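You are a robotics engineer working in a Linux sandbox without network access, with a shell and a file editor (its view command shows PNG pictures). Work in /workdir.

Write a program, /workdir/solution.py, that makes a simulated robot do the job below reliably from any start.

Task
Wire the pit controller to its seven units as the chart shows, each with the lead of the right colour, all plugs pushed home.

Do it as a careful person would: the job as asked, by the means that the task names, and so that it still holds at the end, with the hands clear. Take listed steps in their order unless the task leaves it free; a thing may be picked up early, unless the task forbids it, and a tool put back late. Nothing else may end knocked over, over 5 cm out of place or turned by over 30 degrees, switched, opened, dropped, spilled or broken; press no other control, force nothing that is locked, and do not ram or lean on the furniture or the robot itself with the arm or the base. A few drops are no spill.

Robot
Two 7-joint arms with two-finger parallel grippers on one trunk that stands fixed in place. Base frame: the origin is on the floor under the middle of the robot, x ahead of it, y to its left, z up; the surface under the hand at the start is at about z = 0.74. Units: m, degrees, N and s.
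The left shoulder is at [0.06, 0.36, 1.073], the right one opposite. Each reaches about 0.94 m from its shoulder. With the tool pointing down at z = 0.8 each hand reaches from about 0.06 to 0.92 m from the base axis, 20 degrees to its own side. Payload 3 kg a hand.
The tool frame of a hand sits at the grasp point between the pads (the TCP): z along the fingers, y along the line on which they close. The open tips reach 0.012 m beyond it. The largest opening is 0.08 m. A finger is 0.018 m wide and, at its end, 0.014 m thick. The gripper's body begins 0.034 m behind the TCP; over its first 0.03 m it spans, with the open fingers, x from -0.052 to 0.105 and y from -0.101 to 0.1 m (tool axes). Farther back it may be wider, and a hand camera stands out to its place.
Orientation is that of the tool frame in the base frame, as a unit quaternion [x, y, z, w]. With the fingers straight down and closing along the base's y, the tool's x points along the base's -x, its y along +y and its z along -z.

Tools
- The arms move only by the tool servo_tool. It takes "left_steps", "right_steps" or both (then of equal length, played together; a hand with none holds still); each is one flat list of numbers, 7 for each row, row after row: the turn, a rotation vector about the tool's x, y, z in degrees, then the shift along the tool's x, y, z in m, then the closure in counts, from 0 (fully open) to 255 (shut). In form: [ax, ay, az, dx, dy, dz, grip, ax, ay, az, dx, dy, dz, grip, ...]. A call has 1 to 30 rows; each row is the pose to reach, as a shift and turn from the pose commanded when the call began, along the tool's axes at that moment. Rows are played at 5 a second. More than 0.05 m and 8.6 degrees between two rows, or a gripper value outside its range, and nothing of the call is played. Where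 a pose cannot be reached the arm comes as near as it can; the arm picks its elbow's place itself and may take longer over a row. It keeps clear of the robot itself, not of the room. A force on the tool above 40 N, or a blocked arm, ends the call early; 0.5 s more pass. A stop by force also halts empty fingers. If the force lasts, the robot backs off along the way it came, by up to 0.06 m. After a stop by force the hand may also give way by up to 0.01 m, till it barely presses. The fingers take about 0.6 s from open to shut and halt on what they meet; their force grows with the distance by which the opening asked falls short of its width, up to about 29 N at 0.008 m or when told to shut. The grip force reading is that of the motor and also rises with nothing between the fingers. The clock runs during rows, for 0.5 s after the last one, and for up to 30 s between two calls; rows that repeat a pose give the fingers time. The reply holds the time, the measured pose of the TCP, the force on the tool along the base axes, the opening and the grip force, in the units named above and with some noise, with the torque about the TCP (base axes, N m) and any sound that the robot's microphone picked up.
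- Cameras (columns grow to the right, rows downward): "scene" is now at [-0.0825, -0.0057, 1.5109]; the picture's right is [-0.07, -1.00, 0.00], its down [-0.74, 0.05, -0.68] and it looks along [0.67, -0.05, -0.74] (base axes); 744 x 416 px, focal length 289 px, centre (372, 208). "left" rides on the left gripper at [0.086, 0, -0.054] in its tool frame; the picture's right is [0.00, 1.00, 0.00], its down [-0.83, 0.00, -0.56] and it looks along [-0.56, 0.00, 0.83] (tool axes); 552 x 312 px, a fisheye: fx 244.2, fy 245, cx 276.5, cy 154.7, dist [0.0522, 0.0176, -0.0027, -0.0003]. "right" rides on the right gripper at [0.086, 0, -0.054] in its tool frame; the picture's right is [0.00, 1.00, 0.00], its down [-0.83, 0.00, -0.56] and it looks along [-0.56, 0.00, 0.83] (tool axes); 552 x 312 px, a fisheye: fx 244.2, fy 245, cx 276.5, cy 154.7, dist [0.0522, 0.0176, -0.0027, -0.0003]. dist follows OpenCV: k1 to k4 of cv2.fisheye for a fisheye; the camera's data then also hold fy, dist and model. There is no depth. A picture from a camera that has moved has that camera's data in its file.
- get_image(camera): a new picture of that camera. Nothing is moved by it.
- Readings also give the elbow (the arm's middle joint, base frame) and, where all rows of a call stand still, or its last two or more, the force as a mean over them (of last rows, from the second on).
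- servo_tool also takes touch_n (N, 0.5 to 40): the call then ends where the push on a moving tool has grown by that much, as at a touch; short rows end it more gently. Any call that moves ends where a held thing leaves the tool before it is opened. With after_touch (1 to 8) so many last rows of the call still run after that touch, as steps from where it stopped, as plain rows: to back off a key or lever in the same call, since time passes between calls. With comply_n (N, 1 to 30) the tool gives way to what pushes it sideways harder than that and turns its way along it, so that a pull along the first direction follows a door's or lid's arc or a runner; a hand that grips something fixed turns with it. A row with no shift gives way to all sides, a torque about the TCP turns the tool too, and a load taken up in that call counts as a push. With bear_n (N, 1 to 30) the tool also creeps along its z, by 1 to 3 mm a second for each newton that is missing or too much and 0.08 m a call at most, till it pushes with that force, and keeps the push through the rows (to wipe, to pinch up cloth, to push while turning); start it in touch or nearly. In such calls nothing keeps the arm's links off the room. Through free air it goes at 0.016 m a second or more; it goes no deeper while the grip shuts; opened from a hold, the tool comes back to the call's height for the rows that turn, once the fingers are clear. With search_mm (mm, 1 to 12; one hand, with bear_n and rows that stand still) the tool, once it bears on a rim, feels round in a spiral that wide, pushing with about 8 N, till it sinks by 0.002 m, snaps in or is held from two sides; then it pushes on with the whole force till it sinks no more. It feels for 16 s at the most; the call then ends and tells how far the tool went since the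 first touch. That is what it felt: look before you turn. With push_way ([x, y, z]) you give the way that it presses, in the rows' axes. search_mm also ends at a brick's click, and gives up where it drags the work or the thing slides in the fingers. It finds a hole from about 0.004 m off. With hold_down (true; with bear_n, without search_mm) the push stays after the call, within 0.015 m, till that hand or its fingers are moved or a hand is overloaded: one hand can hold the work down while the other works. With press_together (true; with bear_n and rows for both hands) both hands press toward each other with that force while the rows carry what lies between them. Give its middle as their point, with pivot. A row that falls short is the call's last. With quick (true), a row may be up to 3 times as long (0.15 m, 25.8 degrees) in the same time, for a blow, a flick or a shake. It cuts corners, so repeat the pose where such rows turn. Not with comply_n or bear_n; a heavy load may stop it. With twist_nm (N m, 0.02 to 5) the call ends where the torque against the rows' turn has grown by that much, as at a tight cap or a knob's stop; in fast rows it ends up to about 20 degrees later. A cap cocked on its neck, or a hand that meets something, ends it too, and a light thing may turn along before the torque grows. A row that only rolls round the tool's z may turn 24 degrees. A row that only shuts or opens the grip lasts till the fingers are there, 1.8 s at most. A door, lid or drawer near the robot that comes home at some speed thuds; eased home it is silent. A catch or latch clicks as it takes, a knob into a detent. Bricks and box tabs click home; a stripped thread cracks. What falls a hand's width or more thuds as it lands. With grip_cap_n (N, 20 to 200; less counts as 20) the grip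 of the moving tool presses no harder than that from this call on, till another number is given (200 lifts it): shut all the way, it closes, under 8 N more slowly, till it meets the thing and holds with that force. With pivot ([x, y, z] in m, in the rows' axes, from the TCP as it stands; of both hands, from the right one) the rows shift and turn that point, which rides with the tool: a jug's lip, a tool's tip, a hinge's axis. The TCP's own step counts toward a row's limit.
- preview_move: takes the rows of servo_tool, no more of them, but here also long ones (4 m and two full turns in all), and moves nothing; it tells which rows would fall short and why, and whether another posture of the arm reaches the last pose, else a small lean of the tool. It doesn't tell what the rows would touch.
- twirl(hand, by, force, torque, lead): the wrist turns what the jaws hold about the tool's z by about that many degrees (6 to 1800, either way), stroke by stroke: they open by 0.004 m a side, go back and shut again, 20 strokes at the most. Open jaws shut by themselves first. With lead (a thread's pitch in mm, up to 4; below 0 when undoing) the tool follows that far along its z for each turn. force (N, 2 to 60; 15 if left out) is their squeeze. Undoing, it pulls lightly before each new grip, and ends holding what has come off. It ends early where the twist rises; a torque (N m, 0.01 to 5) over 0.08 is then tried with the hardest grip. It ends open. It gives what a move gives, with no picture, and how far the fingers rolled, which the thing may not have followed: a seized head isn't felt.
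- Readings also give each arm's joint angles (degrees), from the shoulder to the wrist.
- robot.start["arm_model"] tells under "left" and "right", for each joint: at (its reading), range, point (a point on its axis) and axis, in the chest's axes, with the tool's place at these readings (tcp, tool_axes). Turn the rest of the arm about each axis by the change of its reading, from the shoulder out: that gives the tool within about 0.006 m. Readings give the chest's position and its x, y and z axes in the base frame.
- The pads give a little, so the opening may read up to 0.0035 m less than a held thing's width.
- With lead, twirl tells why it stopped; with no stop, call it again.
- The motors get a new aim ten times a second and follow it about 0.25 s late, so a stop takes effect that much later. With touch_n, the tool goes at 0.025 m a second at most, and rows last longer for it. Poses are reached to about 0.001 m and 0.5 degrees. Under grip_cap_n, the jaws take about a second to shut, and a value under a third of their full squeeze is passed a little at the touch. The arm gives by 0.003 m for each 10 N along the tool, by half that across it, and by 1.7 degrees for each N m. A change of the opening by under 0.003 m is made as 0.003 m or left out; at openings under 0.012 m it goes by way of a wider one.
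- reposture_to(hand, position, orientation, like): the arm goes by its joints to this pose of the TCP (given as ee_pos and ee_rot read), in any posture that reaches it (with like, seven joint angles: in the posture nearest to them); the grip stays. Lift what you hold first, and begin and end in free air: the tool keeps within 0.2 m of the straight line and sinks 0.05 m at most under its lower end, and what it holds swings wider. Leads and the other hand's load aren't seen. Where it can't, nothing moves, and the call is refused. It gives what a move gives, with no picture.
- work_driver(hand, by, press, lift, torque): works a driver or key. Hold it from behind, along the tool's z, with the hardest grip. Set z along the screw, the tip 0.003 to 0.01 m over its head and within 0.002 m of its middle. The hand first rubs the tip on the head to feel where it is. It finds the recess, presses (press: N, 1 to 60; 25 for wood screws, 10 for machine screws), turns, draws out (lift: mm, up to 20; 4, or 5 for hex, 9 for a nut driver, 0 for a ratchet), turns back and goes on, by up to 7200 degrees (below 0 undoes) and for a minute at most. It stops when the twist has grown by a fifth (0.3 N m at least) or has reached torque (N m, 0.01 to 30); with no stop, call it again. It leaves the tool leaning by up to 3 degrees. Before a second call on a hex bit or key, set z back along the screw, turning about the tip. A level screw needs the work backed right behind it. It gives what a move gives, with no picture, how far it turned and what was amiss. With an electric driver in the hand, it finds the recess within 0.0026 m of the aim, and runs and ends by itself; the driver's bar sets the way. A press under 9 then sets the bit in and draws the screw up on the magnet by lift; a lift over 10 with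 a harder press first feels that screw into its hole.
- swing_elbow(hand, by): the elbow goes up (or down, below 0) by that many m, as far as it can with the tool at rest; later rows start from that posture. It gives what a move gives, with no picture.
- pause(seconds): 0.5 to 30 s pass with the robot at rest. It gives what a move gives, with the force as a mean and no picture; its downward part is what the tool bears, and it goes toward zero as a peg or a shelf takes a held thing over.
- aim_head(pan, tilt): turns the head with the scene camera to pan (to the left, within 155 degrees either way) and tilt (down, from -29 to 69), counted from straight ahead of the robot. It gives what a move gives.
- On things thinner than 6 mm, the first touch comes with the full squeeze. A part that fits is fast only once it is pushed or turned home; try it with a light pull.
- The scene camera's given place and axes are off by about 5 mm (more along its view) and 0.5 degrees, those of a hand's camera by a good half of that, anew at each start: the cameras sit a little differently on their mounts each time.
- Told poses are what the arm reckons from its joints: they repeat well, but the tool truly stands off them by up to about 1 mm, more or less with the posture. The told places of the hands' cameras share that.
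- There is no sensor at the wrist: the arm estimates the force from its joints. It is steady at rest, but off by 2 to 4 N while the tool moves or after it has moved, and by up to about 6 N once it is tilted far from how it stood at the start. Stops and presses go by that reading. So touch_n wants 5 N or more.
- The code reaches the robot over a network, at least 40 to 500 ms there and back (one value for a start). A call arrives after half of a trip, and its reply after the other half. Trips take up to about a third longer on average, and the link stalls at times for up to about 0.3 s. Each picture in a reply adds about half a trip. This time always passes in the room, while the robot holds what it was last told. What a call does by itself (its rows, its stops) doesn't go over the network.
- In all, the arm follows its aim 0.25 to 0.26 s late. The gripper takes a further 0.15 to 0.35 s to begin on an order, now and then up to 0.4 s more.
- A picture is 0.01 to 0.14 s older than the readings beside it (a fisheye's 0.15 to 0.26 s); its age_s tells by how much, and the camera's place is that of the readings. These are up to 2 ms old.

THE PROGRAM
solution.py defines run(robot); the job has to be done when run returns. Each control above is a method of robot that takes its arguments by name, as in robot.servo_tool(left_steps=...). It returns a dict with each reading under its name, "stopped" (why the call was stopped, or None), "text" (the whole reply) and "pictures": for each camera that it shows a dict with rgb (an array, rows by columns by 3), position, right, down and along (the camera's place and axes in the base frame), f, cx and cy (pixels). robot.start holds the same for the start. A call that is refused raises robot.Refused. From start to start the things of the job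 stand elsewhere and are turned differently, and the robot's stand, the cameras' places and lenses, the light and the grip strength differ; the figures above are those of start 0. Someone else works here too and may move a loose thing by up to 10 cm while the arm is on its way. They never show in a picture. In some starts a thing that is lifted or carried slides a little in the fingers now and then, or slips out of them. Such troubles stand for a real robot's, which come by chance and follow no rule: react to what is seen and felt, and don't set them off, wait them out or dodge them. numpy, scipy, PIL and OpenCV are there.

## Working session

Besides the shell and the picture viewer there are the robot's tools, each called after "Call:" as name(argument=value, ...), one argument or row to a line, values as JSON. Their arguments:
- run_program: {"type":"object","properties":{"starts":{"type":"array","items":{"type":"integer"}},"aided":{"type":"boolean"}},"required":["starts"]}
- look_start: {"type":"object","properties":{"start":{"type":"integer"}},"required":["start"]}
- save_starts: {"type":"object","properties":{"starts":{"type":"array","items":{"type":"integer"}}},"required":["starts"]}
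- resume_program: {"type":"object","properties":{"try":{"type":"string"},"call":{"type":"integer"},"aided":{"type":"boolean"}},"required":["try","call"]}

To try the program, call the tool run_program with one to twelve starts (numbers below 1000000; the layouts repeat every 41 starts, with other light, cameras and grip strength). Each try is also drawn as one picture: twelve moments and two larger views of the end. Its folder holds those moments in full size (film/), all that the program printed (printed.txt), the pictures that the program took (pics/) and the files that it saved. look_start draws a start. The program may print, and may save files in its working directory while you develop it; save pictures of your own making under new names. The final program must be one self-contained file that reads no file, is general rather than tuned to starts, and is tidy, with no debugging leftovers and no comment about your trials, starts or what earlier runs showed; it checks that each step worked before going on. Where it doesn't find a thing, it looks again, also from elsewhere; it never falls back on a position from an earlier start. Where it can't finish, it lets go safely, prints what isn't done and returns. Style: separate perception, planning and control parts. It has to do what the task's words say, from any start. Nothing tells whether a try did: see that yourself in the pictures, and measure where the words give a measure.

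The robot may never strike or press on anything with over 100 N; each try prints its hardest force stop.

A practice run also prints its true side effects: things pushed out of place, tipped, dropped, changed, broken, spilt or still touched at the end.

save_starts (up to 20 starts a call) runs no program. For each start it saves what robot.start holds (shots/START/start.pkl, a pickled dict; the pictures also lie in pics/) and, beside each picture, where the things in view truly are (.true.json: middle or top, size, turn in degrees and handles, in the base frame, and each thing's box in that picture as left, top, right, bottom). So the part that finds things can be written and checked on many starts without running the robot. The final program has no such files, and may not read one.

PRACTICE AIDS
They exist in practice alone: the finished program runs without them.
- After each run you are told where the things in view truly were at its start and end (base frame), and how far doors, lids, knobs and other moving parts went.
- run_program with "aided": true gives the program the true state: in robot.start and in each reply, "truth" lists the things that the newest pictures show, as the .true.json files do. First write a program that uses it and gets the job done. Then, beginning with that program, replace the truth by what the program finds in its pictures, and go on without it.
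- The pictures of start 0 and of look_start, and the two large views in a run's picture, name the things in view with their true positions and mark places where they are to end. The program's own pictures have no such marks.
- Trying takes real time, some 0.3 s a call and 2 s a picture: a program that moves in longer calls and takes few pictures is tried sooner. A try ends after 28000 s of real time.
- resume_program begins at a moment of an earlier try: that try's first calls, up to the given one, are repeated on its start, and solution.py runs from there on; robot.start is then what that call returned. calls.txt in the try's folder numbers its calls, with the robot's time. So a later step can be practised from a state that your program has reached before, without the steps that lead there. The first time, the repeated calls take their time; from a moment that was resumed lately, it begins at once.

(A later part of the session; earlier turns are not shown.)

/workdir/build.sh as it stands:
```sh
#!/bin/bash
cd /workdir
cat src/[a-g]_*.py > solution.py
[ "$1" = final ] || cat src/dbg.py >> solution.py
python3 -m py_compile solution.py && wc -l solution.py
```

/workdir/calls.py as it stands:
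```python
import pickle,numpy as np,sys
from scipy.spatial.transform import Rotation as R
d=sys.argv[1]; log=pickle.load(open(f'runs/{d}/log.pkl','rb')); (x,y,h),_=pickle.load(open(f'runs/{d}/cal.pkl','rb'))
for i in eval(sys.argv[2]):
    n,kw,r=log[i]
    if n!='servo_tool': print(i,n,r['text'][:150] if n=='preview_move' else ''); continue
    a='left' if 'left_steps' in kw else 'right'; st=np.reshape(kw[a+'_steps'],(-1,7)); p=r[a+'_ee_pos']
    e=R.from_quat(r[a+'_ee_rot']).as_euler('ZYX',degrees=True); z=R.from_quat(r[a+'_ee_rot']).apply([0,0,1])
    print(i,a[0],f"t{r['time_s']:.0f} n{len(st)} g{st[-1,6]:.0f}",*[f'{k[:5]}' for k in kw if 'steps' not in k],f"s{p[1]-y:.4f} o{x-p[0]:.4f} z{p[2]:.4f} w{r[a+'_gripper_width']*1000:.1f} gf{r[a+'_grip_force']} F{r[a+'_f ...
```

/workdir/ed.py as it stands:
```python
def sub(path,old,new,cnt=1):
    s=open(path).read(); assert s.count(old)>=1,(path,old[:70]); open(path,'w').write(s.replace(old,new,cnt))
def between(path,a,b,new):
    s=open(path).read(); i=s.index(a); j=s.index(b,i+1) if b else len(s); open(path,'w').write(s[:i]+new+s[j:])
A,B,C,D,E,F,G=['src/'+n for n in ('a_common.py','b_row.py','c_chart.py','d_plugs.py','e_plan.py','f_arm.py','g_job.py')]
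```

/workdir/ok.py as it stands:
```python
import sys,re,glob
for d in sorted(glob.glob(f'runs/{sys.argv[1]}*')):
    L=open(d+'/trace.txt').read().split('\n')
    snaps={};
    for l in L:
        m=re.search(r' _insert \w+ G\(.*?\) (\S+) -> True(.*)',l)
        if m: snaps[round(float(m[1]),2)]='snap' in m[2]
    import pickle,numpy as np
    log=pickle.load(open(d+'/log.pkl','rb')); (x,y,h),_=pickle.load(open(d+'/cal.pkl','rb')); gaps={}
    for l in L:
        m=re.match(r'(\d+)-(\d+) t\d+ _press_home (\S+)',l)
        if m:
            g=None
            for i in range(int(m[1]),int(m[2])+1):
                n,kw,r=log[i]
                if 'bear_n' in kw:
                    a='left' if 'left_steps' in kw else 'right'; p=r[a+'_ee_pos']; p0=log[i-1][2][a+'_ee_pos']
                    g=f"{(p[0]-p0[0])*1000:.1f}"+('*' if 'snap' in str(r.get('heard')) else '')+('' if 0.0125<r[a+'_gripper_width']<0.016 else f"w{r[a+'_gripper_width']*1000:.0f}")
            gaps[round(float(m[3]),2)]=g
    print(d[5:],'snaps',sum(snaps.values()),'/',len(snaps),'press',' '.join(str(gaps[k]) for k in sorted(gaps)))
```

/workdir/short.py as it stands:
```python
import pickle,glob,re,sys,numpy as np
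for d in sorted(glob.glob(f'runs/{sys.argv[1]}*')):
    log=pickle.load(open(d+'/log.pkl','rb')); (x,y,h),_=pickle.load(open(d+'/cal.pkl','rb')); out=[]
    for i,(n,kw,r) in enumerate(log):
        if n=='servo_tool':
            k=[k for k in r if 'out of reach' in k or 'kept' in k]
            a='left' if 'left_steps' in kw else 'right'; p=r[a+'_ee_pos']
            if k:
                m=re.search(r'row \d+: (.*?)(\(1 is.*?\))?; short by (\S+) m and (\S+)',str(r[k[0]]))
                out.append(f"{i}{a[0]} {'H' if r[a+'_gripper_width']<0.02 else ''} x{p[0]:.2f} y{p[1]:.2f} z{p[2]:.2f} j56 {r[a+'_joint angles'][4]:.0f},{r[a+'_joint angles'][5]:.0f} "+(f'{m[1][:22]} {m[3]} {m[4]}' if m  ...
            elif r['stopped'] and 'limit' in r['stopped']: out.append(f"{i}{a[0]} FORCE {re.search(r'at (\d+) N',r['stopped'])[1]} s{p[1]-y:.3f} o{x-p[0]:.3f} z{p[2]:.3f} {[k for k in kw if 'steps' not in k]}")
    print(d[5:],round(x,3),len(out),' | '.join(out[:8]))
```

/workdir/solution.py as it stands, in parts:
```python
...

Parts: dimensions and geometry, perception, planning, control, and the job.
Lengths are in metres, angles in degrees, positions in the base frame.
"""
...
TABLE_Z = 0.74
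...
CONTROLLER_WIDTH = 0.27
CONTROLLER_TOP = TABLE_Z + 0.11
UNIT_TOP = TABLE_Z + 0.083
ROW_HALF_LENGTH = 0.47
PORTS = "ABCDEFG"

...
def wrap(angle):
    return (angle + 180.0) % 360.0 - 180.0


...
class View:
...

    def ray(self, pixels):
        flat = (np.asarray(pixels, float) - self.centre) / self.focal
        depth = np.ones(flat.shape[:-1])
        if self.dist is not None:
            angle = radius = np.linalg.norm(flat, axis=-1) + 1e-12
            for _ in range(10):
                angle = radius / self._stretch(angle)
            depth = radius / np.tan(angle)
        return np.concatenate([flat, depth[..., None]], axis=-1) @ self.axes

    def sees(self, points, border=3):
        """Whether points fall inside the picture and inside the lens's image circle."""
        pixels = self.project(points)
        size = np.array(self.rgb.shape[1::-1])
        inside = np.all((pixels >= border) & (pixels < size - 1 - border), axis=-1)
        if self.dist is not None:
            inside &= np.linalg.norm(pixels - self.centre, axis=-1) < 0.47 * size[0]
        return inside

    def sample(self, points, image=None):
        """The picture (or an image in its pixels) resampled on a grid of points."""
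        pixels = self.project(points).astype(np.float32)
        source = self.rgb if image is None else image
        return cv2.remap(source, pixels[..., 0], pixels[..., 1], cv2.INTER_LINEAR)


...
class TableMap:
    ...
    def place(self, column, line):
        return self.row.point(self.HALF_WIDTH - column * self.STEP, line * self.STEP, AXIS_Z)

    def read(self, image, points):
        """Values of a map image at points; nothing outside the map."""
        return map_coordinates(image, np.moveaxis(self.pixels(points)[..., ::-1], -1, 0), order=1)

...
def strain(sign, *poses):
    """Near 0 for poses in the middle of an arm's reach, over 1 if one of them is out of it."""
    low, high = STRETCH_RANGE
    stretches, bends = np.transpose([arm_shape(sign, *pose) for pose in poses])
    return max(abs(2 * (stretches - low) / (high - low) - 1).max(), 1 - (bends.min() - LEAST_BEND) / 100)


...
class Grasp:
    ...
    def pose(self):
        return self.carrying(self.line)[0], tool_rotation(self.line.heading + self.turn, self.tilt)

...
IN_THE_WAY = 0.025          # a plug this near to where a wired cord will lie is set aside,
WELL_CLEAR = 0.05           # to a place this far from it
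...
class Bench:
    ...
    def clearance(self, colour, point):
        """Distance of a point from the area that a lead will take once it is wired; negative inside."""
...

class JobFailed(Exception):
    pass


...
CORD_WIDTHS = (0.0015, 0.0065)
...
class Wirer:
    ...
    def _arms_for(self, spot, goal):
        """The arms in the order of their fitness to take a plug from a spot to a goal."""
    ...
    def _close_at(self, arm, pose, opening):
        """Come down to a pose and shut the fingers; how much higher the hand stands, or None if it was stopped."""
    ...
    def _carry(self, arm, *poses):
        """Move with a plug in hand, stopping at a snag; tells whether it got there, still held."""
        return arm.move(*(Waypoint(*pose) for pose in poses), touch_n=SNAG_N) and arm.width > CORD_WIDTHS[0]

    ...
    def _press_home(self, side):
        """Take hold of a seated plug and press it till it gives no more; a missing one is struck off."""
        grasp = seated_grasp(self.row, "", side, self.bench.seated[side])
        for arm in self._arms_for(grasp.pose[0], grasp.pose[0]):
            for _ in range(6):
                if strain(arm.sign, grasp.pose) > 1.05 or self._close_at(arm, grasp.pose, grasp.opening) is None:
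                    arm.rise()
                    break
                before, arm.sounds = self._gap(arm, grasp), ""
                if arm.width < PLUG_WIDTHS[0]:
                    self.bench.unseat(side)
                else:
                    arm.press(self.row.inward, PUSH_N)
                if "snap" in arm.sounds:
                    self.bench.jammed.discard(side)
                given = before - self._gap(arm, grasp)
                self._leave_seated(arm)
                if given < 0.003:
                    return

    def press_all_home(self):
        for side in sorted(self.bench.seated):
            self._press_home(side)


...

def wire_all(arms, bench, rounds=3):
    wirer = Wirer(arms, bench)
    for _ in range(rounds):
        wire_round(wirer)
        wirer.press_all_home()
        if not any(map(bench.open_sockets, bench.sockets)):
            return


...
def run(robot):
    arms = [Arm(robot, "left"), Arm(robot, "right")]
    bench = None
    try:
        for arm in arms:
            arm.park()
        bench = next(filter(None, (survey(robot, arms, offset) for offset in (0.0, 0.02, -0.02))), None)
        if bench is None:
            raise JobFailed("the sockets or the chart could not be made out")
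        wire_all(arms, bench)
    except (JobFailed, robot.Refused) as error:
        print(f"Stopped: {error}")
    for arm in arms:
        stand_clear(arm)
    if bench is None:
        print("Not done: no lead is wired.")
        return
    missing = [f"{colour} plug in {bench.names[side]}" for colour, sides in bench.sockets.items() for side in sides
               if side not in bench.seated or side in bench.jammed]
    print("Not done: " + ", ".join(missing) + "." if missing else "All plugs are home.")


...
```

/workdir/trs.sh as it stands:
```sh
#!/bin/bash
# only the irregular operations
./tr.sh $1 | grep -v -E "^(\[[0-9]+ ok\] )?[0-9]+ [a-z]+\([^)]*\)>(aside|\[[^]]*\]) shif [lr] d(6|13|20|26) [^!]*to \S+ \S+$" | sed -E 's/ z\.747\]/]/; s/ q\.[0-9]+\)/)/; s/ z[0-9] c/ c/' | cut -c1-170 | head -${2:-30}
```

```bash
cd /workdir && rm -rf src_v7 && cp -r src src_v7 && python3 ok.py 025 && python3 short.py 025 | cut -c1-200; ./trs.sh 025_start192 44
```

```text
025_start101 snaps 14 / 14 press 0.2 0.1 0.2 0.2 0.2 0.4 0.3 0.2 0.1 0.1 0.2 0.3 0.2 0.2
025_start103 snaps 14 / 14 press 0.4 0.3 0.2 0.2 0.3 0.3 0.3 0.5 0.4 0.3 0.3 0.3 0.2 0.2
025_start133 snaps 14 / 14 press 0.5 0.3 0.8 0.1 0.1 0.2 0.2 0.2 0.1 0.1 0.2 0.2 0.4 0.2
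025_start144 snaps 14 / 14 press 0.3 0.2 0.6 0.4 0.3 0.5 0.4 0.4 0.2 0.3 0.2 0.2 0.2 0.3
025_start155 snaps 14 / 14 press None 0.1 0.5 0.6 0.4 0.3 0.1 0.4 0.1 0.1 0.1 0.2 0.3 0.2
025_start169 snaps 14 / 14 press 0.2 0.1 0.1 0.4 0.2 0.2 0.2 0.3 0.3 0.1 0.1 0.2 0.5 0.3
025_start182 snaps 14 / 14 press 0.2 0.4 0.7 0.5 0.5 0.3 0.2 0.5 0.7 0.2 0.5 0.1 0.0 0.1
025_start187 snaps 14 / 14 press 0.3 0.3 0.4 0.2 0.2 0.3 0.2 0.2 0.2 0.2 0.3 0.5 0.7 0.2
025_start192 snaps 14 / 14 press 0.3 0.3 0.3 0.2 0.2 0.2 0.2 0.3 0.2 0.1 0.2 0.1 0.1 0.4
025_start193 snaps 14 / 14 press 0.3 0.4 1.4 0.4 0.4 0.1 0.1 0.2 0.1 0.2 0.2 0.3 0.2 0.1
025_start101 0.675 0 
025_start103 0.675 1 198r FORCE 41 s0.287 o0.020 z0.793 ['bear_n', 'push_way']
025_start133 0.575 1 14l  x0.45 y0.23 z0.91 j56 -134,-33 joint 6, 7 at its end  0.011 1.0
025_start144 0.675 0 
025_start155 0.575 0 
025_start169 0.576 7 175l  x0.52 y0.08 z0.90 j56 164,-33 joint 5, 6 at its end  0.039 6.0 | 176l  x0.51 y0.14 z0.92 j56 165,-33 joint 5, 6 at its end  0.021 2.0 | 177l  x0.48 y0.13 z1.04 j56 114,-33 j
025_start182 0.575 1 555r FORCE 40 s0.190 o0.034 z0.788 ['bear_n', 'push_way']
025_start187 0.575 0 
025_start192 0.625 5 185r FORCE 40 s0.283 o0.031 z0.790 ['bear_n', 'push_way'] | 315l  x0.37 y-0.30 z0.99 j56 -11,69 the arm would meet the 0.01 0.0 | 317l  x0.37 y-0.30 z1.00 j56 -13,68 the arm would
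025_start193 0.575 1 289r FORCE 40 s0.286 o0.026 z0.788 ['bear_n', 'push_way']
(black red green purple white blue yellow)
97 black(s.089 o.094 h19)>LIFT shif r d13 V c.11 to s.100 o.120
[2 ok] 151 red(s-.132 o.091 h-25)>LIFT shif l d26 V c.20 to s.037 o.105
227 white  notfound
231 green(s-.241 o.088 h20)>LIFT shif r d13 V c.12 to s-.175 o.180
247 green(s-.043 o.158 h30)>S.000 shif l d6 V c.26 to s-.025 o.135
[2 ok] (white purple blue yellow)
308 white(s-.097 o.173 h-4)>LIFT noplan
312 white(s.024 o.229 h50)>LIFT shif r d13 V c.26 to s-.063 o.135
[2 ok] 409 purple(s-.029 o.211 h144)>LIFT noplan
466 purple(s-.029 o.210 h142)>LIFT noplan
484 purple(s-.028 o.211 h143)>LIFT noplan
513 purple(s-.029 o.211 h144)>LIFT noplan
529 purple(s-.029 o.211 h141)>LIFT noplan
595 purple(s-.029 o.211 h142)>LIFT noplan
613 purple(s-.029 o.212 h145)>S-.036 w4.8 shif l d34 turn180 V c2.57 to s-.075 o.195
642 purple(s-.056 o.199 h84)>S-.036 _insert!w14.0 [s-.041 o.096 z.792] plug l d28 turn-10 c.92 FAIL
675 purple(s-.056 o.198 h76)>S-.036 _insert!w14.0 [s-.040 o.098 z.791] plug l d26 c1.71 FAIL
707 purple(s-.047 o.199 h142)>S-.036 w2.4 shif l d58 turn180 V c1.91 to s-.000 o.135
[2 ok] 794 blue(s.161 o.172 h1)>LIFT _carry!w14.0 [s.159 o.162 z.859]  STOP shif r d6 V c.91 to s-.375 o.120 FAIL
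809 blue(s.277 o.212 h35)>LIFT shif r d13 V c.19 to s-.088 o.150
[3 ok] 884 yellow(s.399 o.091 h63)>S.189 w.0 shif r d26 turn-45 c1.56 to s.300 o.180 FAIL
894 yellow(s.393 o.074 h58)>S.189 _carry!w13.6 [s.371 o.084 z.772]  STOP shif r d26 turn-30 c1.43 to s.300 o.165 FAIL
908 yellow(s.392 o.068 h63)>S.189 w2.8 _carry!w.0 [s.225 o.205 z.796]  STOP shif r d190 V c2.48 to s.300 o.165 FAIL
922 UNPLUG yellow .1080 920 yellow(s.356 o.084 h56)>S.189
933 yellow(s.333 o.098 h36)>LIFT shif r d26 V c.49 to s.287 o.165
[2 ok]
```

```bash
cd /workdir && grep -E "_press_home -0.40" -B4 runs/025_start155/trace.txt | cut -c1-220; ./build.sh final; python3 - <<'E'
import ast,re,collections
s=open('solution.py').read(); t=ast.parse(s)
names=collections.Counter(re.findall(r'[A-Za-z_]\w*',s))
for n in ast.walk(t):
    if isinstance(n,(ast.FunctionDef,ast.ClassDef)) and names[n.name]<2: print('unused def',n.name)
    if isinstance(n,(ast.Import,ast.ImportFrom)):
        for a in n.names:
            if names[(a.asname or a.name)]<2: print('unused import',a.name)
    if isinstance(n,ast.FunctionDef):
        st={x.id for x in ast.walk(n) if isinstance(x,ast.Name) and isinstance(x.ctx,ast.Store)}|{a.arg for a in n.args.args}
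        ld={x.id for x in ast.walk(n) if isinstance(x,ast.Name) and isinstance(x.ctx,ast.Load)}
        u=st-ld-{'_','self'}
        if u: print('unused local',n.name,u)
for n in t.body:
    if isinstance(n,ast.Assign):
        for x in ast.walk(n.targets[0]):
            if isinstance(x,ast.Name) and names[x.id]<2: print('unused const',x.id)
at=collections.Counter(x.attr for x in ast.walk(t) if isinstance(x,ast.Attribute) and isinstance(x.ctx,ast.Load))
print('attrs never read',{x.attr for x in ast.walk(t) if isinstance(x,ast.Attribute) and isinstance(x.ctx,ast.Store) and not at[x.attr]})
for i,l in enumerate(s.split('\n'),1):
    if len(l)>120: print(i,len(l),l.strip()[:150])
E
```

```text
466-480 t1400 _plug_in yellow(s0.351 o0.138 h66 q0.76)>S0.190 right G(d26 turn0 tilt30 w30 z2 c0.00) yellow(s0.190 o0.013 h0 q1.00) -> True  | w22.9 [s0.190 o0.043 z0.890] snap 
446-480 t1400 _plug_in_ends yellow -> None 
444-480 t1400 wire yellow -> True 
481-482 t1406 _close_at right ([s-0.405 o0.028 z0.791]) 0.0230 -> None  | w22.9 [s-0.404 o0.028 z0.804] snap stopped in row 8 (right hand): the force on the to
481-483 t1410 _press_home -0.4047 -> None 
1864 solution.py
unused def run
unused def ray
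unused const CONTROLLER_TOP
unused const ROW_HALF_LENGTH
attrs never read set()
926 121 covered[wired, waiting] = [(trouble, plug) for plug in plugs if bench.clearance(wired, plug.centre) < IN_THE_WAY]
1036 121 cost += 30 * max(WELL_CLEAR - min(bench.clearance(colour, place.centre) for colour in step.keep_clear_of), 0)
1473 124 if np.linalg.norm(place.centre - step.plug.centre) < 0.02 and abs(wrap(step.plug.heading - place.heading)) < 30:
1579 131 back = arm.width > CORD_WIDTHS[0] and self._carry(arm, (middle, arm.aim_rotation), (np.r_[position[:2], height], rotation))
```

```bash
cd /workdir && python3 calls.py 025_start155 "range(481,484)" | cut -c1-200; python3 - <<'E'
import pickle,glob,re,os
n=0
for d in sorted(glob.glob('runs/0*')):
    if not os.path.exists(d+'/trace.txt') or int(d[5:8])<17: continue
    L=open(d+'/trace.txt').read().split('\n')
    for a,b in zip(L,L[1:]):
        if 'press_home' in b:
            n+=1
            if '-> None  |' in a and '_close_at' in a: print(d[5:],a[:150])
print(n)
import cv2
im=cv2.imread('runs/025_start155/film.png'); cv2.imwrite('v/m0.png',im[620:,640:])
E
```

```text
481 r t1404 n16 g182 s-0.4051 o0.0255 z0.8325 w22.9 gf0.0 F[-4.3, 1.4, 1.1]  
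482 r t1406 n9 g182 touch s-0.4040 o0.0277 z0.8042 w22.9 gf0.0 F[-2.1, 1.5, 0.0]   the force on the tool changed by as much as was asked; the 
483 r t1410 n2 g182 touch s-0.4043 o0.0274 z0.8901 w22.9 gf0.1 F[-3.8, -0.1, -1.3]  
025_start155 481-482 t1406 _close_at right ([s-0.405 o0.028 z0.791]) 0.0230 -> None  | w22.9 [s-0.404 o0.028 z0.804] snap stopped in row 8 (right hand): the force 
825
```

View /workdir/v/m0.png

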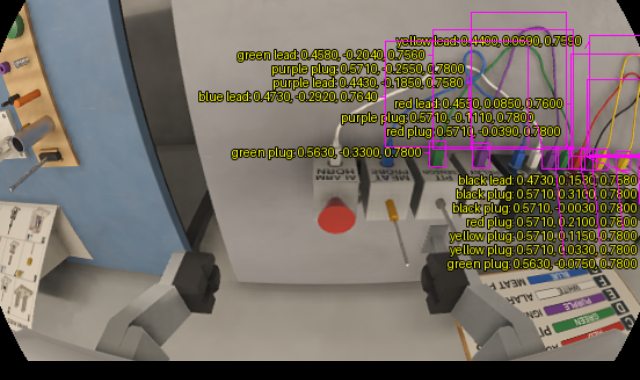

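```bash
cd /workdir && python3 - <<'E'
from ed import *
between(A,"    def ray(","    def sees(","")
sub(A,"CONTROLLER_TOP = TABLE_Z + 0.11\n","")
sub(A,"ROW_HALF_LENGTH = 0.47\n","")
sub(E,"""        covered[wired, waiting] = [(trouble, plug) for plug in plugs if bench.clearance(wired, plug.centre) < IN_THE_WAY]
""","""        covered[wired, waiting] = [(trouble, plug) for plug in plugs
                                   if bench.clearance(wired, plug.centre) < IN_THE_WAY]
""")
sub(E,"""            cost += 30 * max(WELL_CLEAR - min(bench.clearance(colour, place.centre) for colour in step.keep_clear_of), 0)
""","""            clearance = min(bench.clearance(colour, place.centre) for colour in step.keep_clear_of)
            cost += 30 * max(WELL_CLEAR - clearance, 0)
""")
sub(G,"""            if np.linalg.norm(place.centre - step.plug.centre) < 0.02 and abs(wrap(step.plug.heading - place.heading)) < 30:
""","""            if (np.linalg.norm(place.centre - step.plug.centre) < 0.02
                    and abs(wrap(step.plug.heading - place.heading)) < 30):
""")
sub(G,"""        back = arm.width > CORD_WIDTHS[0] and self._carry(arm, (middle, arm.aim_rotation), (np.r_[position[:2], height], rotation))
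""","""        above = np.r_[position[:2], height]
        back = arm.width > CORD_WIDTHS[0] and self._carry(arm, (middle, arm.aim_rotation), (above, rotation))
""")
sub(G,"""        for arm in self._arms_for(grasp.pose[0], grasp.pose[0]):
            for _ in range(6):
                if strain(arm.sign, grasp.pose) > 1.05 or self._close_at(arm, grasp.pose, grasp.opening) is None:
""","""        arms = [arm for arm in self._arms_for(grasp.pose[0], grasp.pose[0]) if strain(arm.sign, grasp.pose) < 1.05]
        for arm, opening in itertools.product(arms, (grasp.opening, grasp.opening + 0.005)):
            for _ in range(6):
                if self._close_at(arm, grasp.pose, opening) is None:
""")
sub(G,"""    except (JobFailed, robot.Refused) as error:
""","""    except Exception as error:      # whatever ends the work, the hands still have to be cleared
""")
sub(G,"""class JobFailed(Exception):
    pass
""","""class JobFailed(Exception):
    \"\"\"The bench can't be made out well enough to begin.\"\"\"
""")
sub(G,"""    def press_all_home(self):
""","""    def press_all_home(self):
        \"\"\"Check that every seated plug is still there and fully home.\"\"\"
""")
sub(G,"""def wire_all(arms, bench, rounds=3):
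""","""def wire_all(arms, bench, rounds=3):
    \"\"\"Wire the leads and check all plugs, again if any turns out to be missing.\"\"\"
""")
sub(A,'''Parts: dimensions and geometry, perception, planning, control, and the job.
''','''The hand cameras measure the row of sockets, read the chart and map the leads on the table.
Lead by lead, plugs that are in the way are set aside, a tangled lead is lifted free, and each
plug is pushed in till it snaps. At the end every plug is gripped and pressed once more.

Parts: dimensions and geometry, perception, planning, control, and the job.
''')
E
./build.sh final; awk 'length>120' solution.py | wc -l; grep -n -i -E "dbg|trace|pickle|open\(|debug|trial|start[0-9]|todo" solution.py; grep -n "print(" solution.py; python3 -c "
import random; random.seed(27); s=random.sample(range(300,999999),11); print(s,[x%41 for x in s])"; sed -n '/^def stand_clear/,$p' solution.py
```

```text
1863 solution.py
0
1855:        print(f"Stopped: {error}")
1859:        print("Not done: no lead is wired.")
1863:    print("Not done: " + ", ".join(missing) + "." if missing else "All plugs are home.")
[680298, 503492, 735739, 290984, 300167, 206243, 77841, 68844, 267062, 864596, 566073] [26, 12, 35, 7, 6, 13, 23, 5, 29, 29, 27]
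def stand_clear(arm):
    """Lay down whatever the hand still holds, and park it."""
    if CORD_WIDTHS[0] < arm.width < PLUG_WIDTHS[1] and arm.opening == 0:
        arm.shift((TABLE_Z + 0.02 - arm.aim[2]) * UP, step=0.005, touch_n=TOUCH_N)
        arm.grip(arm.width + 0.008)
    arm.park()


def run(robot):
    arms = [Arm(robot, "left"), Arm(robot, "right")]
    bench = None
    try:
        for arm in arms:
            arm.park()
        bench = next(filter(None, (survey(robot, arms, offset) for offset in (0.0, 0.02, -0.02))), None)
        if bench is None:
            raise JobFailed("the sockets or the chart could not be made out")
        wire_all(arms, bench)
    except Exception as error:      # whatever ends the work, the hands still have to be cleared
        print(f"Stopped: {error}")
    for arm in arms:
        stand_clear(arm)
    if bench is None:
        print("Not done: no lead is wired.")
        return
    missing = [f"{colour} plug in {bench.names[side]}" for colour, sides in bench.sockets.items() for side in sides
               if side not in bench.seated or side in bench.jammed]
    print("Not done: " + ", ".join(missing) + "." if missing else "All plugs are home.")
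```

Call:
run_program(
  starts=[40,680298,503492,735739,290984,300167,206243,77841,68844,267062,864596,566073],
)

```text
start 40: the program ran to its end; ended at 2215 s after 755 calls; force stops 2, the hardest at 40 N; side effects: none; picture: runs/026_start40/film.png
truly, at the start (base frame, m): black lead middle [0.361, 0.033, 0.743]; black plug middle [0.491, 0.077, 0.747], turned -83.0 degrees; black plug middle [0.498, 0.024, 0.747], turned -83.0 degrees; red lead middle [0.356, -0.257, 0.744]; red plug middle [0.471, -0.182, 0.747], turned -68.0 degrees; red plug middle [0.491, -0.232, 0.747], turned -68.0 degrees; yellow lead middle [0.296, 0.187, 0.743]; yellow plug middle [0.392, 0.286, 0.747], turned -54.0 degrees; yellow plug middle [0.421, 0.24, 0.747], turned -59.0 degrees; purple lead middle [0.343, -0.356, 0.744]; purple plug middle [0.473, -0.398, 0.747], turned -120.0 degrees; purple plug middle [0.446, -0.445, 0.747], turned -120.0 degrees; green lead middle [0.428, -0.381, 0.748]; green plug middle [0.541, -0.321, 0.747], turned -74.0 degrees; green plug middle [0.555, -0.373, 0.747], turned -74.0 degrees; blue lead middle [0.262, 0.1, 0.744]
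truly, at the end (base frame, m): black lead middle [0.471, 0.153, 0.759]; black plug middle [0.571, 0.31, 0.78], turned -90.0 degrees; black plug middle [0.571, -0.003, 0.78], turned -90.0 degrees; red lead middle [0.455, 0.086, 0.759]; red plug middle [0.571, 0.21, 0.78], turned -91.0 degrees; red plug middle [0.571, -0.039, 0.78], turned -90.0 degrees; yellow lead middle [0.44, 0.068, 0.758]; yellow plug middle [0.571, 0.115, 0.78], turned -90.0 degrees; yellow plug middle [0.571, 0.033, 0.78], turned -90.0 degrees; purple lead middle [0.443, -0.187, 0.759]; purple plug middle [0.571, -0.111, 0.78], turned -89.0 degrees; purple plug middle [0.571, -0.255, 0.78], turned -90.0 degrees; green lead middle [0.455, -0.202, 0.759]; green plug middle [0.563, -0.075, 0.78], turned -90.0 degrees; green plug middle [0.563, -0.33, 0.78], turned -90.0 degrees; blue lead middle [0.45, -0.293, 0.762]
All plugs are home.

start 680298: the program ran to its end; ended at 1977 s after 696 calls; force stops 2, the hardest at 41 N; side effects: none; picture: runs/026_start680298/film.png
truly, at the start (base frame, m): black lead middle [0.537, 0.036, 0.743]; black plug middle [0.674, 0.04, 0.747], turned -100.0 degrees; black plug middle [0.665, -0.014, 0.747], turned -100.0 degrees; red lead middle [0.465, -0.238, 0.743]; red plug middle [0.599, -0.207, 0.747], turned -89.0 degrees; red plug middle [0.6, -0.261, 0.747], turned -89.0 degrees; yellow lead middle [0.493, 0.245, 0.743]; yellow plug middle [0.628, 0.227, 0.747], turned -109.0 degrees; yellow plug middle [0.611, 0.176, 0.747], turned -109.0 degrees; purple lead middle [0.55, -0.401, 0.749]; purple plug middle [0.67, -0.461, 0.747], turned -128.0 degrees; purple plug middle [0.637, -0.504, 0.747], turned -128.0 degrees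; green lead middle [0.476, -0.432, 0.743]; green plug middle [0.577, -0.352, 0.747], turned -64.0 degrees; green plug middle [0.601, -0.401, 0.747], turned -64.0 degrees; blue lead middle [0.567, 0.112, 0.743]
truly, at the end (base frame, m): black lead middle [0.622, 0.103, 0.759]; black plug middle [0.721, 0.26, 0.78], turned -90.0 degrees; black plug middle [0.721, -0.053, 0.78], turned -90.0 degrees; red lead middle [0.605, 0.035, 0.758]; red plug middle [0.721, 0.16, 0.78], turned -89.0 degrees; red plug middle [0.721, -0.089, 0.78], turned -90.0 degrees; yellow lead middle [0.589, 0.021, 0.76]; yellow plug middle [0.721, 0.065, 0.78], turned -90.0 degrees; yellow plug middle [0.721, -0.017, 0.78], turned -90.0 degrees; purple lead middle [0.593, -0.235, 0.762]; purple plug middle [0.721, -0.161, 0.78], turned -90.0 degrees; purple plug middle [0.721, -0.305, 0.78], turned -90.0 degrees; green lead middle [0.606, -0.253, 0.759]; green plug middle [0.713, -0.125, 0.78], turned -90.0 degrees; green plug middle [0.713, -0.38, 0.78], turned -90.0 degrees; blue lead middle [0.602, -0.343, 0.759]
All plugs are home.

start 503492: the program ran to its end; ended at 2829 s after 960 calls; force stops 0; side effects: none; picture: runs/026_start503492/film.png
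truly, at the start (base frame, m): black lead middle [0.476, 0.01, 0.743]; black plug middle [0.609, 0.044, 0.747], turned -87.0 degrees; black plug middle [0.612, -0.01, 0.747], turned -87.0 degrees; red lead middle [0.406, -0.159, 0.743]; red plug middle [0.543, -0.157, 0.747], turned -100.0 degrees; red plug middle [0.533, -0.21, 0.747], turned -100.0 degrees; yellow lead middle [0.354, 0.258, 0.742]; yellow plug middle [0.489, 0.28, 0.747], turned -92.0 degrees; yellow plug middle [0.487, 0.226, 0.747], turned -92.0 degrees; purple lead middle [0.367, -0.408, 0.743]; purple plug middle [0.494, -0.358, 0.747], turned -80.0 degrees; purple plug middle [0.504, -0.411, 0.747], turned -80.0 degrees; green lead middle [0.414, -0.332, 0.743]; green plug middle [0.515, -0.26, 0.747], turned -57.0 degrees; green plug middle [0.544, -0.306, 0.747], turned -57.0 degrees; blue lead middle [0.415, 0.152, 0.743]
truly, at the end (base frame, m): black lead middle [0.571, 0.153, 0.76]; black plug middle [0.671, 0.31, 0.78], turned -91.0 degrees; black plug middle [0.671, -0.003, 0.78], turned -90.0 degrees; red lead middle [0.555, 0.086, 0.76]; red plug middle [0.671, 0.21, 0.78], turned -91.0 degrees; red plug middle [0.671, -0.039, 0.78], turned -90.0 degrees; yellow lead middle [0.54, 0.077, 0.759]; yellow plug middle [0.671, 0.115, 0.78], turned -91.0 degrees; yellow plug middle [0.671, 0.033, 0.78], turned -90.0 degrees; purple lead middle [0.543, -0.186, 0.758]; purple plug middle [0.671, -0.111, 0.78], turned -91.0 degrees; purple plug middle [0.671, -0.255, 0.78], turned -90.0 degrees; green lead middle [0.557, -0.196, 0.758]; green plug middle [0.663, -0.075, 0.78], turned -90.0 degrees; green plug middle [0.663, -0.33, 0.78], turned -90.0 degrees; blue lead middle [0.558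, -0.311, 0.761]
All plugs are home.

start 735739: the program ran to its end; ended at 1976 s after 715 calls; force stops 0; side effects: none; picture: runs/026_start735739/film.png
truly, at the start (base frame, m): black lead middle [0.466, 0.05, 0.743]; black plug middle [0.588, 0.112, 0.747], turned -74.0 degrees; black plug middle [0.603, 0.061, 0.747], turned -74.0 degrees; red lead middle [0.54, -0.138, 0.743]; red plug middle [0.675, -0.117, 0.747], turned -93.0 degrees; red plug middle [0.673, -0.171, 0.747], turned -93.0 degrees; yellow lead middle [0.536, 0.43, 0.743]; yellow plug middle [0.664, 0.382, 0.747], turned -122.0 degrees; yellow plug middle [0.636, 0.336, 0.747], turned -122.0 degrees; purple lead middle [0.54, -0.312, 0.743]; purple plug middle [0.676, -0.326, 0.747], turned -107.0 degrees; purple plug middle [0.66, -0.378, 0.747], turned -107.0 degrees; green lead middle [0.429, -0.21, 0.743]; green plug middle [0.558, -0.205, 0.747], turned -100.0 degrees; green plug middle [0.549, -0.258, 0.747], turned -100.0 degrees; blue lead middle [0.472, 0.228, 0.743]
truly, at the end (base frame, m): black lead middle [0.622, 0.2, 0.759]; black plug middle [0.721, 0.36, 0.78], turned -90.0 degrees; black plug middle [0.721, 0.047, 0.78], turned -90.0 degrees; red lead middle [0.605, 0.133, 0.759]; red plug middle [0.721, 0.26, 0.78], turned -90.0 degrees; red plug middle [0.721, 0.011, 0.78], turned -90.0 degrees; yellow lead middle [0.594, 0.148, 0.77]; yellow plug middle [0.721, 0.165, 0.78], turned 90.0 degrees; yellow plug middle [0.721, 0.083, 0.78], turned -11.0 degrees; purple lead middle [0.593, -0.134, 0.757]; purple plug middle [0.721, -0.061, 0.78], turned -90.0 degrees; purple plug middle [0.721, -0.205, 0.78], turned -90.0 degrees; green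 lead middle [0.607, -0.154, 0.758]; green plug middle [0.713, -0.025, 0.78], turned -90.0 degrees; green plug middle [0.713, -0.28, 0.78], turned -90.0 degrees; blue lead middle [0.601, -0.242, 0.759]
All plugs are home.

start 290984: the program ran to its end; ended at 1844 s after 651 calls; force stops 1, the hardest at 40 N; side effects: none; picture: runs/026_start290984/film.png
truly, at the start (base frame, m): black lead middle [0.461, 0.006, 0.743]; black plug middle [0.598, 0.016, 0.747], turned -97.0 degrees; black plug middle [0.591, -0.038, 0.747], turned -97.0 degrees; red lead middle [0.47, -0.205, 0.743]; red plug middle [0.607, -0.215, 0.747], turned -106.0 degrees; red plug middle [0.592, -0.267, 0.747], turned -106.0 degrees; yellow lead middle [0.569, 0.31, 0.743]; yellow plug middle [0.694, 0.256, 0.747], turned -125.0 degrees; yellow plug middle [0.663, 0.211, 0.747], turned -125.0 degrees; purple lead middle [0.518, -0.523, 0.743]; purple plug middle [0.648, -0.481, 0.747], turned -83.0 degrees; purple plug middle [0.654, -0.534, 0.747], turned -83.0 degrees; green lead middle [0.577, -0.441, 0.743]; green plug middle [0.686, -0.372, 0.747], turned -70.0 degrees; green plug middle [0.705, -0.422, 0.747], turned -70.0 degrees; blue lead middle [0.46, 0.181, 0.743]
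truly, at the end (base frame, m): black lead middle [0.621, 0.103, 0.76]; black plug middle [0.721, 0.26, 0.78], turned -89.0 degrees; black plug middle [0.721, -0.053, 0.78], turned -90.0 degrees; red lead middle [0.605, 0.035, 0.76]; red plug middle [0.721, 0.16, 0.78], turned -90.0 degrees; red plug middle [0.721, -0.089, 0.78], turned -90.0 degrees; yellow lead middle [0.59, 0.027, 0.759]; yellow plug middle [0.721, 0.065, 0.78], turned -90.0 degrees; yellow plug middle [0.721, -0.017, 0.78], turned -90.0 degrees; purple lead middle [0.593, -0.235, 0.758]; purple plug middle [0.721, -0.161, 0.78], turned -90.0 degrees; purple plug middle [0.721, -0.305, 0.78], turned -90.0 degrees; green lead middle [0.607, -0.253, 0.757]; green plug middle [0.713, -0.125, 0.78], turned -90.0 degrees; green plug middle [0.713, -0.38, 0.78], turned -90.0 degrees; blue lead middle [0.602, -0.342, 0.758]
All plugs are home.

start 300167: the program ran to its end; ended at 1705 s after 640 calls; force stops 1, the hardest at 43 N; side effects: none; picture: runs/026_start300167/film.png
truly, at the start (base frame, m): black lead middle [0.317, 0.051, 0.744]; black plug middle [0.444, 0.117, 0.747], turned -76.0 degrees; black plug middle [0.446, 0.066, 0.747], turned -65.0 degrees; red lead middle [0.314, -0.145, 0.743]; red plug middle [0.448, -0.117, 0.747], turned -90.0 degrees; red plug middle [0.448, -0.171, 0.747], turned -90.0 degrees; yellow lead middle [0.312, 0.351, 0.743]; yellow plug middle [0.449, 0.35, 0.747], turned -102.0 degrees; yellow plug middle [0.438, 0.297, 0.747], turned -102.0 degrees; purple lead middle [0.339, -0.427, 0.743]; purple plug middle [0.452, -0.349, 0.747], turned -67.0 degrees; purple plug middle [0.473, -0.399, 0.747], turned -67.0 degrees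; green lead middle [0.316, -0.257, 0.743]; green plug middle [0.444, -0.246, 0.747], turned -97.0 degrees; green plug middle [0.438, -0.299, 0.747], turned -97.0 degrees; blue lead middle [0.421, 0.214, 0.743]
truly, at the end (base frame, m): black lead middle [0.471, 0.202, 0.759]; black plug middle [0.571, 0.36, 0.78], turned -89.0 degrees; black plug middle [0.571, 0.047, 0.78], turned -90.0 degrees; red lead middle [0.456, 0.135, 0.758]; red plug middle [0.571, 0.26, 0.78], turned -90.0 degrees; red plug middle [0.571, 0.011, 0.78], turned -89.0 degrees; yellow lead middle [0.44, 0.121, 0.759]; yellow plug middle [0.571, 0.165, 0.78], turned -90.0 degrees; yellow plug middle [0.571, 0.083, 0.78], turned -90.0 degrees; purple lead middle [0.443, -0.135, 0.758]; purple plug middle [0.571, -0.061, 0.78], turned -89.0 degrees; purple plug middle [0.571, -0.205, 0.78], turned -89.0 degrees; green lead middle [0.457, -0.153, 0.758]; green plug middle [0.563, -0.026, 0.78], turned -89.0 degrees; green plug middle [0.563, -0.28, 0.78], turned -90.0 degrees; blue lead middle [0.45, -0.244, 0.76]
All plugs are home.

start 206243: the program ran to its end; ended at 2130 s after 704 calls; force stops 3, the hardest at 40 N; side effects: none; picture: runs/026_start206243/film.png
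truly, at the start (base frame, m): black lead middle [0.426, -0.004, 0.743]; black plug middle [0.547, 0.065, 0.747], turned -65.0 degrees; black plug middle [0.559, 0.011, 0.747], turned -73.0 degrees; red lead middle [0.469, -0.116, 0.744]; red plug middle [0.6, -0.14, 0.747], turned -112.0 degrees; red plug middle [0.587, -0.192, 0.747], turned -111.0 degrees; yellow lead middle [0.405, 0.256, 0.743]; yellow plug middle [0.534, 0.302, 0.747], turned -82.0 degrees; yellow plug middle [0.542, 0.249, 0.747], turned -82.0 degrees; purple lead middle [0.504, -0.372, 0.743]; purple plug middle [0.631, -0.423, 0.747], turned -123.0 degrees; purple plug middle [0.601, -0.468, 0.747], turned -124.0 degrees; green lead middle [0.391, -0.288, 0.744]; green plug middle [0.518, -0.26, 0.747], turned -90.0 degrees; green plug middle [0.517, -0.316, 0.748], turned -88.0 degrees; blue lead middle [0.444, 0.133, 0.743]
truly, at the end (base frame, m): black lead middle [0.572, 0.152, 0.758]; black plug middle [0.671, 0.31, 0.78], turned -90.0 degrees; black plug middle [0.671, -0.003, 0.78], turned -90.0 degrees; red lead middle [0.558, 0.086, 0.756]; red plug middle [0.671, 0.21, 0.78], turned -91.0 degrees; red plug middle [0.671, -0.039, 0.78], turned -90.0 degrees; yellow lead middle [0.54, 0.07, 0.758]; yellow plug middle [0.671, 0.115, 0.78], turned -90.0 degrees; yellow plug middle [0.671, 0.033, 0.78], turned -90.0 degrees; purple lead middle [0.543, -0.186, 0.757]; purple plug middle [0.671, -0.111, 0.78], turned -90.0 degrees; purple plug middle [0.671, -0.255, 0.78], turned -90.0 degrees; green lead middle [0.557, -0.203, 0.757]; green plug middle [0.663, -0.075, 0.78], turned -90.0 degrees; green plug middle [0.663, -0.33, 0.78], turned -90.0 degrees; blue lead middle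 [0.551, -0.293, 0.759]
All plugs are home.

start 77841: the program ran to its end; ended at 2170 s after 752 calls; force stops 2, the hardest at 40 N; side effects: none; picture: runs/026_start77841/film.png
truly, at the start (base frame, m): black lead middle [0.331, 0.081, 0.743]; black plug middle [0.464, 0.113, 0.747], turned -88.0 degrees; black plug middle [0.466, 0.059, 0.747], turned -88.0 degrees; red lead middle [0.36, -0.146, 0.743]; red plug middle [0.496, -0.134, 0.747], turned -96.0 degrees; red plug middle [0.49, -0.187, 0.747], turned -96.0 degrees; yellow lead middle [0.406, 0.356, 0.743]; yellow plug middle [0.539, 0.327, 0.747], turned -114.0 degrees; yellow plug middle [0.517, 0.277, 0.747], turned -114.0 degrees; purple lead middle [0.334, -0.299, 0.744]; purple plug middle [0.462, -0.318, 0.748], turned -113.0 degrees; purple plug middle [0.455, -0.375, 0.747], turned -117.0 degrees; green lead middle [0.391, -0.262, 0.743]; green plug middle [0.514, -0.224, 0.747], turned -87.0 degrees; green plug middle [0.519, -0.278, 0.747], turned -85.0 degrees; blue lead middle [0.409, 0.172, 0.743]
truly, at the end (base frame, m): black lead middle [0.472, 0.206, 0.76]; black plug middle [0.571, 0.36, 0.78], turned -90.0 degrees; black plug middle [0.571, 0.047, 0.78], turned -90.0 degrees; red lead middle [0.456, 0.135, 0.758]; red plug middle [0.571, 0.26, 0.78], turned -90.0 degrees; red plug middle [0.571, 0.011, 0.78], turned -89.0 degrees; yellow lead middle [0.44, 0.123, 0.759]; yellow plug middle [0.571, 0.165, 0.78], turned -90.0 degrees; yellow plug middle [0.571, 0.083, 0.78], turned -89.0 degrees; purple lead middle [0.443, -0.135, 0.758]; purple plug middle [0.571, -0.061, 0.78], turned -89.0 degrees; purple plug middle [0.571, -0.205, 0.78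], turned -89.0 degrees; green lead middle [0.456, -0.154, 0.758]; green plug middle [0.563, -0.025, 0.78], turned -89.0 degrees; green plug middle [0.563, -0.28, 0.78], turned -90.0 degrees; blue lead middle [0.451, -0.244, 0.76]
All plugs are home.

start 68844: the program ran to its end; ended at 2039 s after 778 calls; force stops 2, the hardest at 40 N; side effects: none; picture: runs/026_start68844/film.png
truly, at the start (base frame, m): black lead middle [0.369, 0.059, 0.743]; black plug middle [0.508, 0.066, 0.747], turned -124.0 degrees; black plug middle [0.478, 0.021, 0.747], turned -124.0 degrees; red lead middle [0.34, -0.149, 0.743]; red plug middle [0.475, -0.175, 0.747], turned -112.0 degrees; red plug middle [0.454, -0.225, 0.747], turned -112.0 degrees; yellow lead middle [0.347, 0.231, 0.743]; yellow plug middle [0.478, 0.27, 0.747], turned -85.0 degrees; yellow plug middle [0.483, 0.216, 0.747], turned -85.0 degrees; purple lead middle [0.392, -0.394, 0.744]; purple plug middle [0.519, -0.446, 0.747], turned -123.0 degrees; purple plug middle [0.488, -0.491, 0.747], turned -123.0 degrees; green lead middle [0.412, -0.321, 0.744]; green plug middle [0.525, -0.268, 0.747], turned -79.0 degrees; green plug middle [0.545, -0.319, 0.747], turned -78.0 degrees; blue lead middle [0.319, 0.114, 0.743]
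truly, at the end (base frame, m): black lead middle [0.473, 0.149, 0.76]; black plug middle [0.571, 0.31, 0.78], turned -90.0 degrees; black plug middle [0.571, -0.003, 0.78], turned -90.0 degrees; red lead middle [0.455, 0.087, 0.759]; red plug middle [0.571, 0.21, 0.78], turned -90.0 degrees; red plug middle [0.571, -0.039, 0.78], turned -90.0 degrees; yellow lead middle [0.44, 0.071, 0.759]; yellow plug middle [0.571, 0.115, 0.78], turned -90.0 degrees; yellow plug middle [0.571, 0.033, 0.78], turned -90.0 degrees; purple lead middle [0.443, -0.182, 0.758]; purple plug middle [0.571, -0.111, 0.78], turned -90.0 degrees; purple plug middle [0.571, -0.255, 0.78], turned -90.0 degrees; green lead middle [0.457, -0.204, 0.757]; green plug middle [0.563, -0.075, 0.78], turned -90.0 degrees; green plug middle [0.563, -0.33, 0.78], turned -90.0 degrees; blue lead middle [0.45, -0.294, 0.76]
All plugs are home.

start 267062: the program ran to its end; ended at 2050 s after 693 calls; force stops 0; side effects: none; picture: runs/026_start267062/film.png
truly, at the start (base frame, m): black lead middle [0.365, 0.087, 0.746]; black plug middle [0.494, 0.122, 0.747], turned -91.0 degrees; black plug middle [0.504, 0.067, 0.748], turned -88.0 degrees; red lead middle [0.375, -0.147, 0.744]; red plug middle [0.51, -0.118, 0.747], turned -92.0 degrees; red plug middle [0.508, -0.172, 0.747], turned -86.0 degrees; yellow lead middle [0.304, 0.297, 0.743]; yellow plug middle [0.429, 0.353, 0.747], turned -77.0 degrees; yellow plug middle [0.441, 0.3, 0.747], turned -77.0 degrees; purple lead middle [0.382, -0.445, 0.743]; purple plug middle [0.493, -0.365, 0.747], turned -65.0 degrees; purple plug middle [0.515, -0.414, 0.747], turned -65.0 degrees; green lead middle [0.296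, -0.209, 0.743]; green plug middle [0.402, -0.136, 0.747], turned -71.0 degrees; green plug middle [0.427, -0.196, 0.747], turned -74.0 degrees; blue lead middle [0.391, 0.249, 0.743]
truly, at the end (base frame, m): black lead middle [0.472, 0.203, 0.759]; black plug middle [0.571, 0.36, 0.78], turned -90.0 degrees; black plug middle [0.571, 0.047, 0.78], turned -90.0 degrees; red lead middle [0.455, 0.136, 0.759]; red plug middle [0.571, 0.26, 0.78], turned -91.0 degrees; red plug middle [0.571, 0.011, 0.78], turned -90.0 degrees; yellow lead middle [0.44, 0.12, 0.758]; yellow plug middle [0.571, 0.165, 0.78], turned -90.0 degrees; yellow plug middle [0.571, 0.083, 0.78], turned -90.0 degrees; purple lead middle [0.443, -0.135, 0.758]; purple plug middle [0.571, -0.061, 0.78], turned -90.0 degrees; purple plug middle [0.571, -0.205, 0.78], turned -90.0 degrees; green lead middle [0.457, -0.154, 0.758]; green plug middle [0.563, -0.025, 0.78], turned -89.0 degrees; green plug middle [0.563, -0.28, 0.78], turned -90.0 degrees; blue lead middle [0.453, -0.255, 0.76]
All plugs are home.

start 864596: the program ran to its end; ended at 3011 s after 1099 calls; force stops 1, the hardest at 40 N; side effects: none; picture: runs/026_start864596/film.png
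truly, at the start (base frame, m): black lead middle [0.365, 0.087, 0.746]; black plug middle [0.494, 0.122, 0.747], turned -91.0 degrees; black plug middle [0.504, 0.067, 0.748], turned -88.0 degrees; red lead middle [0.375, -0.147, 0.744]; red plug middle [0.51, -0.118, 0.747], turned -92.0 degrees; red plug middle [0.508, -0.172, 0.747], turned -86.0 degrees; yellow lead middle [0.304, 0.297, 0.743]; yellow plug middle [0.429, 0.353, 0.747], turned -77.0 degrees; yellow plug middle [0.441, 0.3, 0.747], turned -77.0 degrees; purple lead middle [0.382, -0.445, 0.743]; purple plug middle [0.493, -0.365, 0.747], turned -65.0 degrees; purple plug middle [0.515, -0.414, 0.747], turned -65.0 degrees; green lead middle [0.296, -0.209, 0.743]; green plug middle [0.402, -0.136, 0.747], turned -71.0 degrees; green plug middle [0.427, -0.196, 0.747], turned -74.0 degrees; blue lead middle [0.391, 0.249, 0.743]
truly, at the end (base frame, m): black lead middle [0.472, 0.202, 0.758]; black plug middle [0.571, 0.36, 0.78], turned -90.0 degrees; black plug middle [0.571, 0.047, 0.78], turned -90.0 degrees; red lead middle [0.455, 0.136, 0.76]; red plug middle [0.571, 0.26, 0.78], turned -91.0 degrees; red plug middle [0.571, 0.011, 0.78], turned -90.0 degrees; yellow lead middle [0.44, 0.119, 0.758]; yellow plug middle [0.571, 0.165, 0.78], turned -91.0 degrees; yellow plug middle [0.571, 0.083, 0.78], turned -90.0 degrees; purple lead middle [0.443, -0.126, 0.759]; purple plug middle [0.571, -0.061, 0.78], turned -89.0 degrees; purple plug middle [0.571, -0.205, 0.78], turned -89.0 degrees; green lead middle [0.482, -0.15, 0.77]; green plug middle [0.563, -0.025, 0.78], turned -89.0 degrees; green plug middle [0.563, -0.28, 0.78], turned -89.0 degrees; blue lead middle [0.45, -0.237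, 0.762]
All plugs are home.

start 566073: the program ran to its end; ended at 1697 s after 614 calls; force stops 1, the hardest at 40 N; side effects: none; picture: runs/026_start566073/film.png
truly, at the start (base frame, m): black lead middle [0.341, -0.015, 0.745]; black plug middle [0.455, 0.05, 0.747], turned -70.0 degrees; black plug middle [0.478, 0.014, 0.747], turned -73.0 degrees; red lead middle [0.329, -0.142, 0.743]; red plug middle [0.466, -0.139, 0.747], turned -100.0 degrees; red plug middle [0.457, -0.192, 0.747], turned -100.0 degrees; yellow lead middle [0.313, 0.301, 0.743]; yellow plug middle [0.448, 0.325, 0.747], turned -91.0 degrees; yellow plug middle [0.447, 0.271, 0.747], turned -91.0 degrees; purple lead middle [0.368, -0.365, 0.743]; purple plug middle [0.504, -0.379, 0.747], turned -107.0 degrees; purple plug middle [0.487, -0.431, 0.747], turned -107.0 degrees; green lead middle [0.42, -0.233, 0.743]; green plug middle [0.548, -0.261, 0.747], turned -120.0 degrees; green plug middle [0.521, -0.308, 0.747], turned -120.0 degrees; blue lead middle [0.415, 0.224, 0.743]
truly, at the end (base frame, m): black lead middle [0.472, 0.153, 0.758]; black plug middle [0.571, 0.31, 0.78], turned -91.0 degrees; black plug middle [0.571, -0.003, 0.78], turned -89.0 degrees; red lead middle [0.455, 0.086, 0.76]; red plug middle [0.571, 0.21, 0.78], turned -91.0 degrees; red plug middle [0.571, -0.039, 0.78], turned -90.0 degrees; yellow lead middle [0.44, 0.069, 0.758]; yellow plug middle [0.571, 0.115, 0.78], turned -90.0 degrees; yellow plug middle [0.571, 0.033, 0.78], turned -90.0 degrees; purple lead middle [0.442, -0.185, 0.758]; purple plug middle [0.571, -0.111, 0.78], turned -89.0 degrees; purple plug middle [0.571, -0.255, 0.78], turned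 -90.0 degrees; green lead middle [0.457, -0.207, 0.758]; green plug middle [0.563, -0.075, 0.78], turned -89.0 degrees; green plug middle [0.563, -0.33, 0.78], turned -91.0 degrees; blue lead middle [0.451, -0.299, 0.76]
All plugs are home.
```

```bash
cd /workdir && python3 - <<'E'
import cv2,glob,numpy as np
S=[40,680298,503492,735739,290984,300167,206243,77841,68844,267062,864596,566073]
ims=[]
for s in S:
    im=cv2.imread(f'runs/026_start{s}/film.png')[620:,640:]
    c=im[40:250,250:640].copy(); cv2.putText(c,str(s),(3,200),0,.55,(0,0,255),2); ims.append(c)
cv2.imwrite('v/m0.png',np.vstack([np.hstack(ims[j:j+4]) for j in range(0,12,4)]))
ims=[]
for s in S:
    im=cv2.imread(sorted(glob.glob(f'runs/026_start{s}/film/*.png'))[-1])
    hsv=cv2.cvtColor(im,cv2.COLOR_BGR2HSV)
    h,w=im.shape[:2]
    c=cv2.resize(im[int(h*.30):int(h*.68),int(w*.40):int(w*.76)],(400,238),interpolation=cv2.INTER_CUBIC); cv2.putText(c,str(s),(3,230),0,.55,(0,0,255),2); ims.append(c)
print(im.shape)
cv2.imwrite('v/m1.png',np.vstack([np.hstack(ims[j:j+4]) for j in range(0,12,4)]))
E
ls runs/026_start40; head -3 runs/026_start40/calls.txt; cat runs/026_*/printed.txt | sort | uniq -c; grep -l thud runs/026_*/*.txt
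```

```text
(400, 640, 3)
calls.txt
film
film.png
pics
printed.txt
solution.py
1 2.5 s servo_tool
2 4.3 s servo_tool
3 4.7 s get_image
     12 All plugs are home.
```

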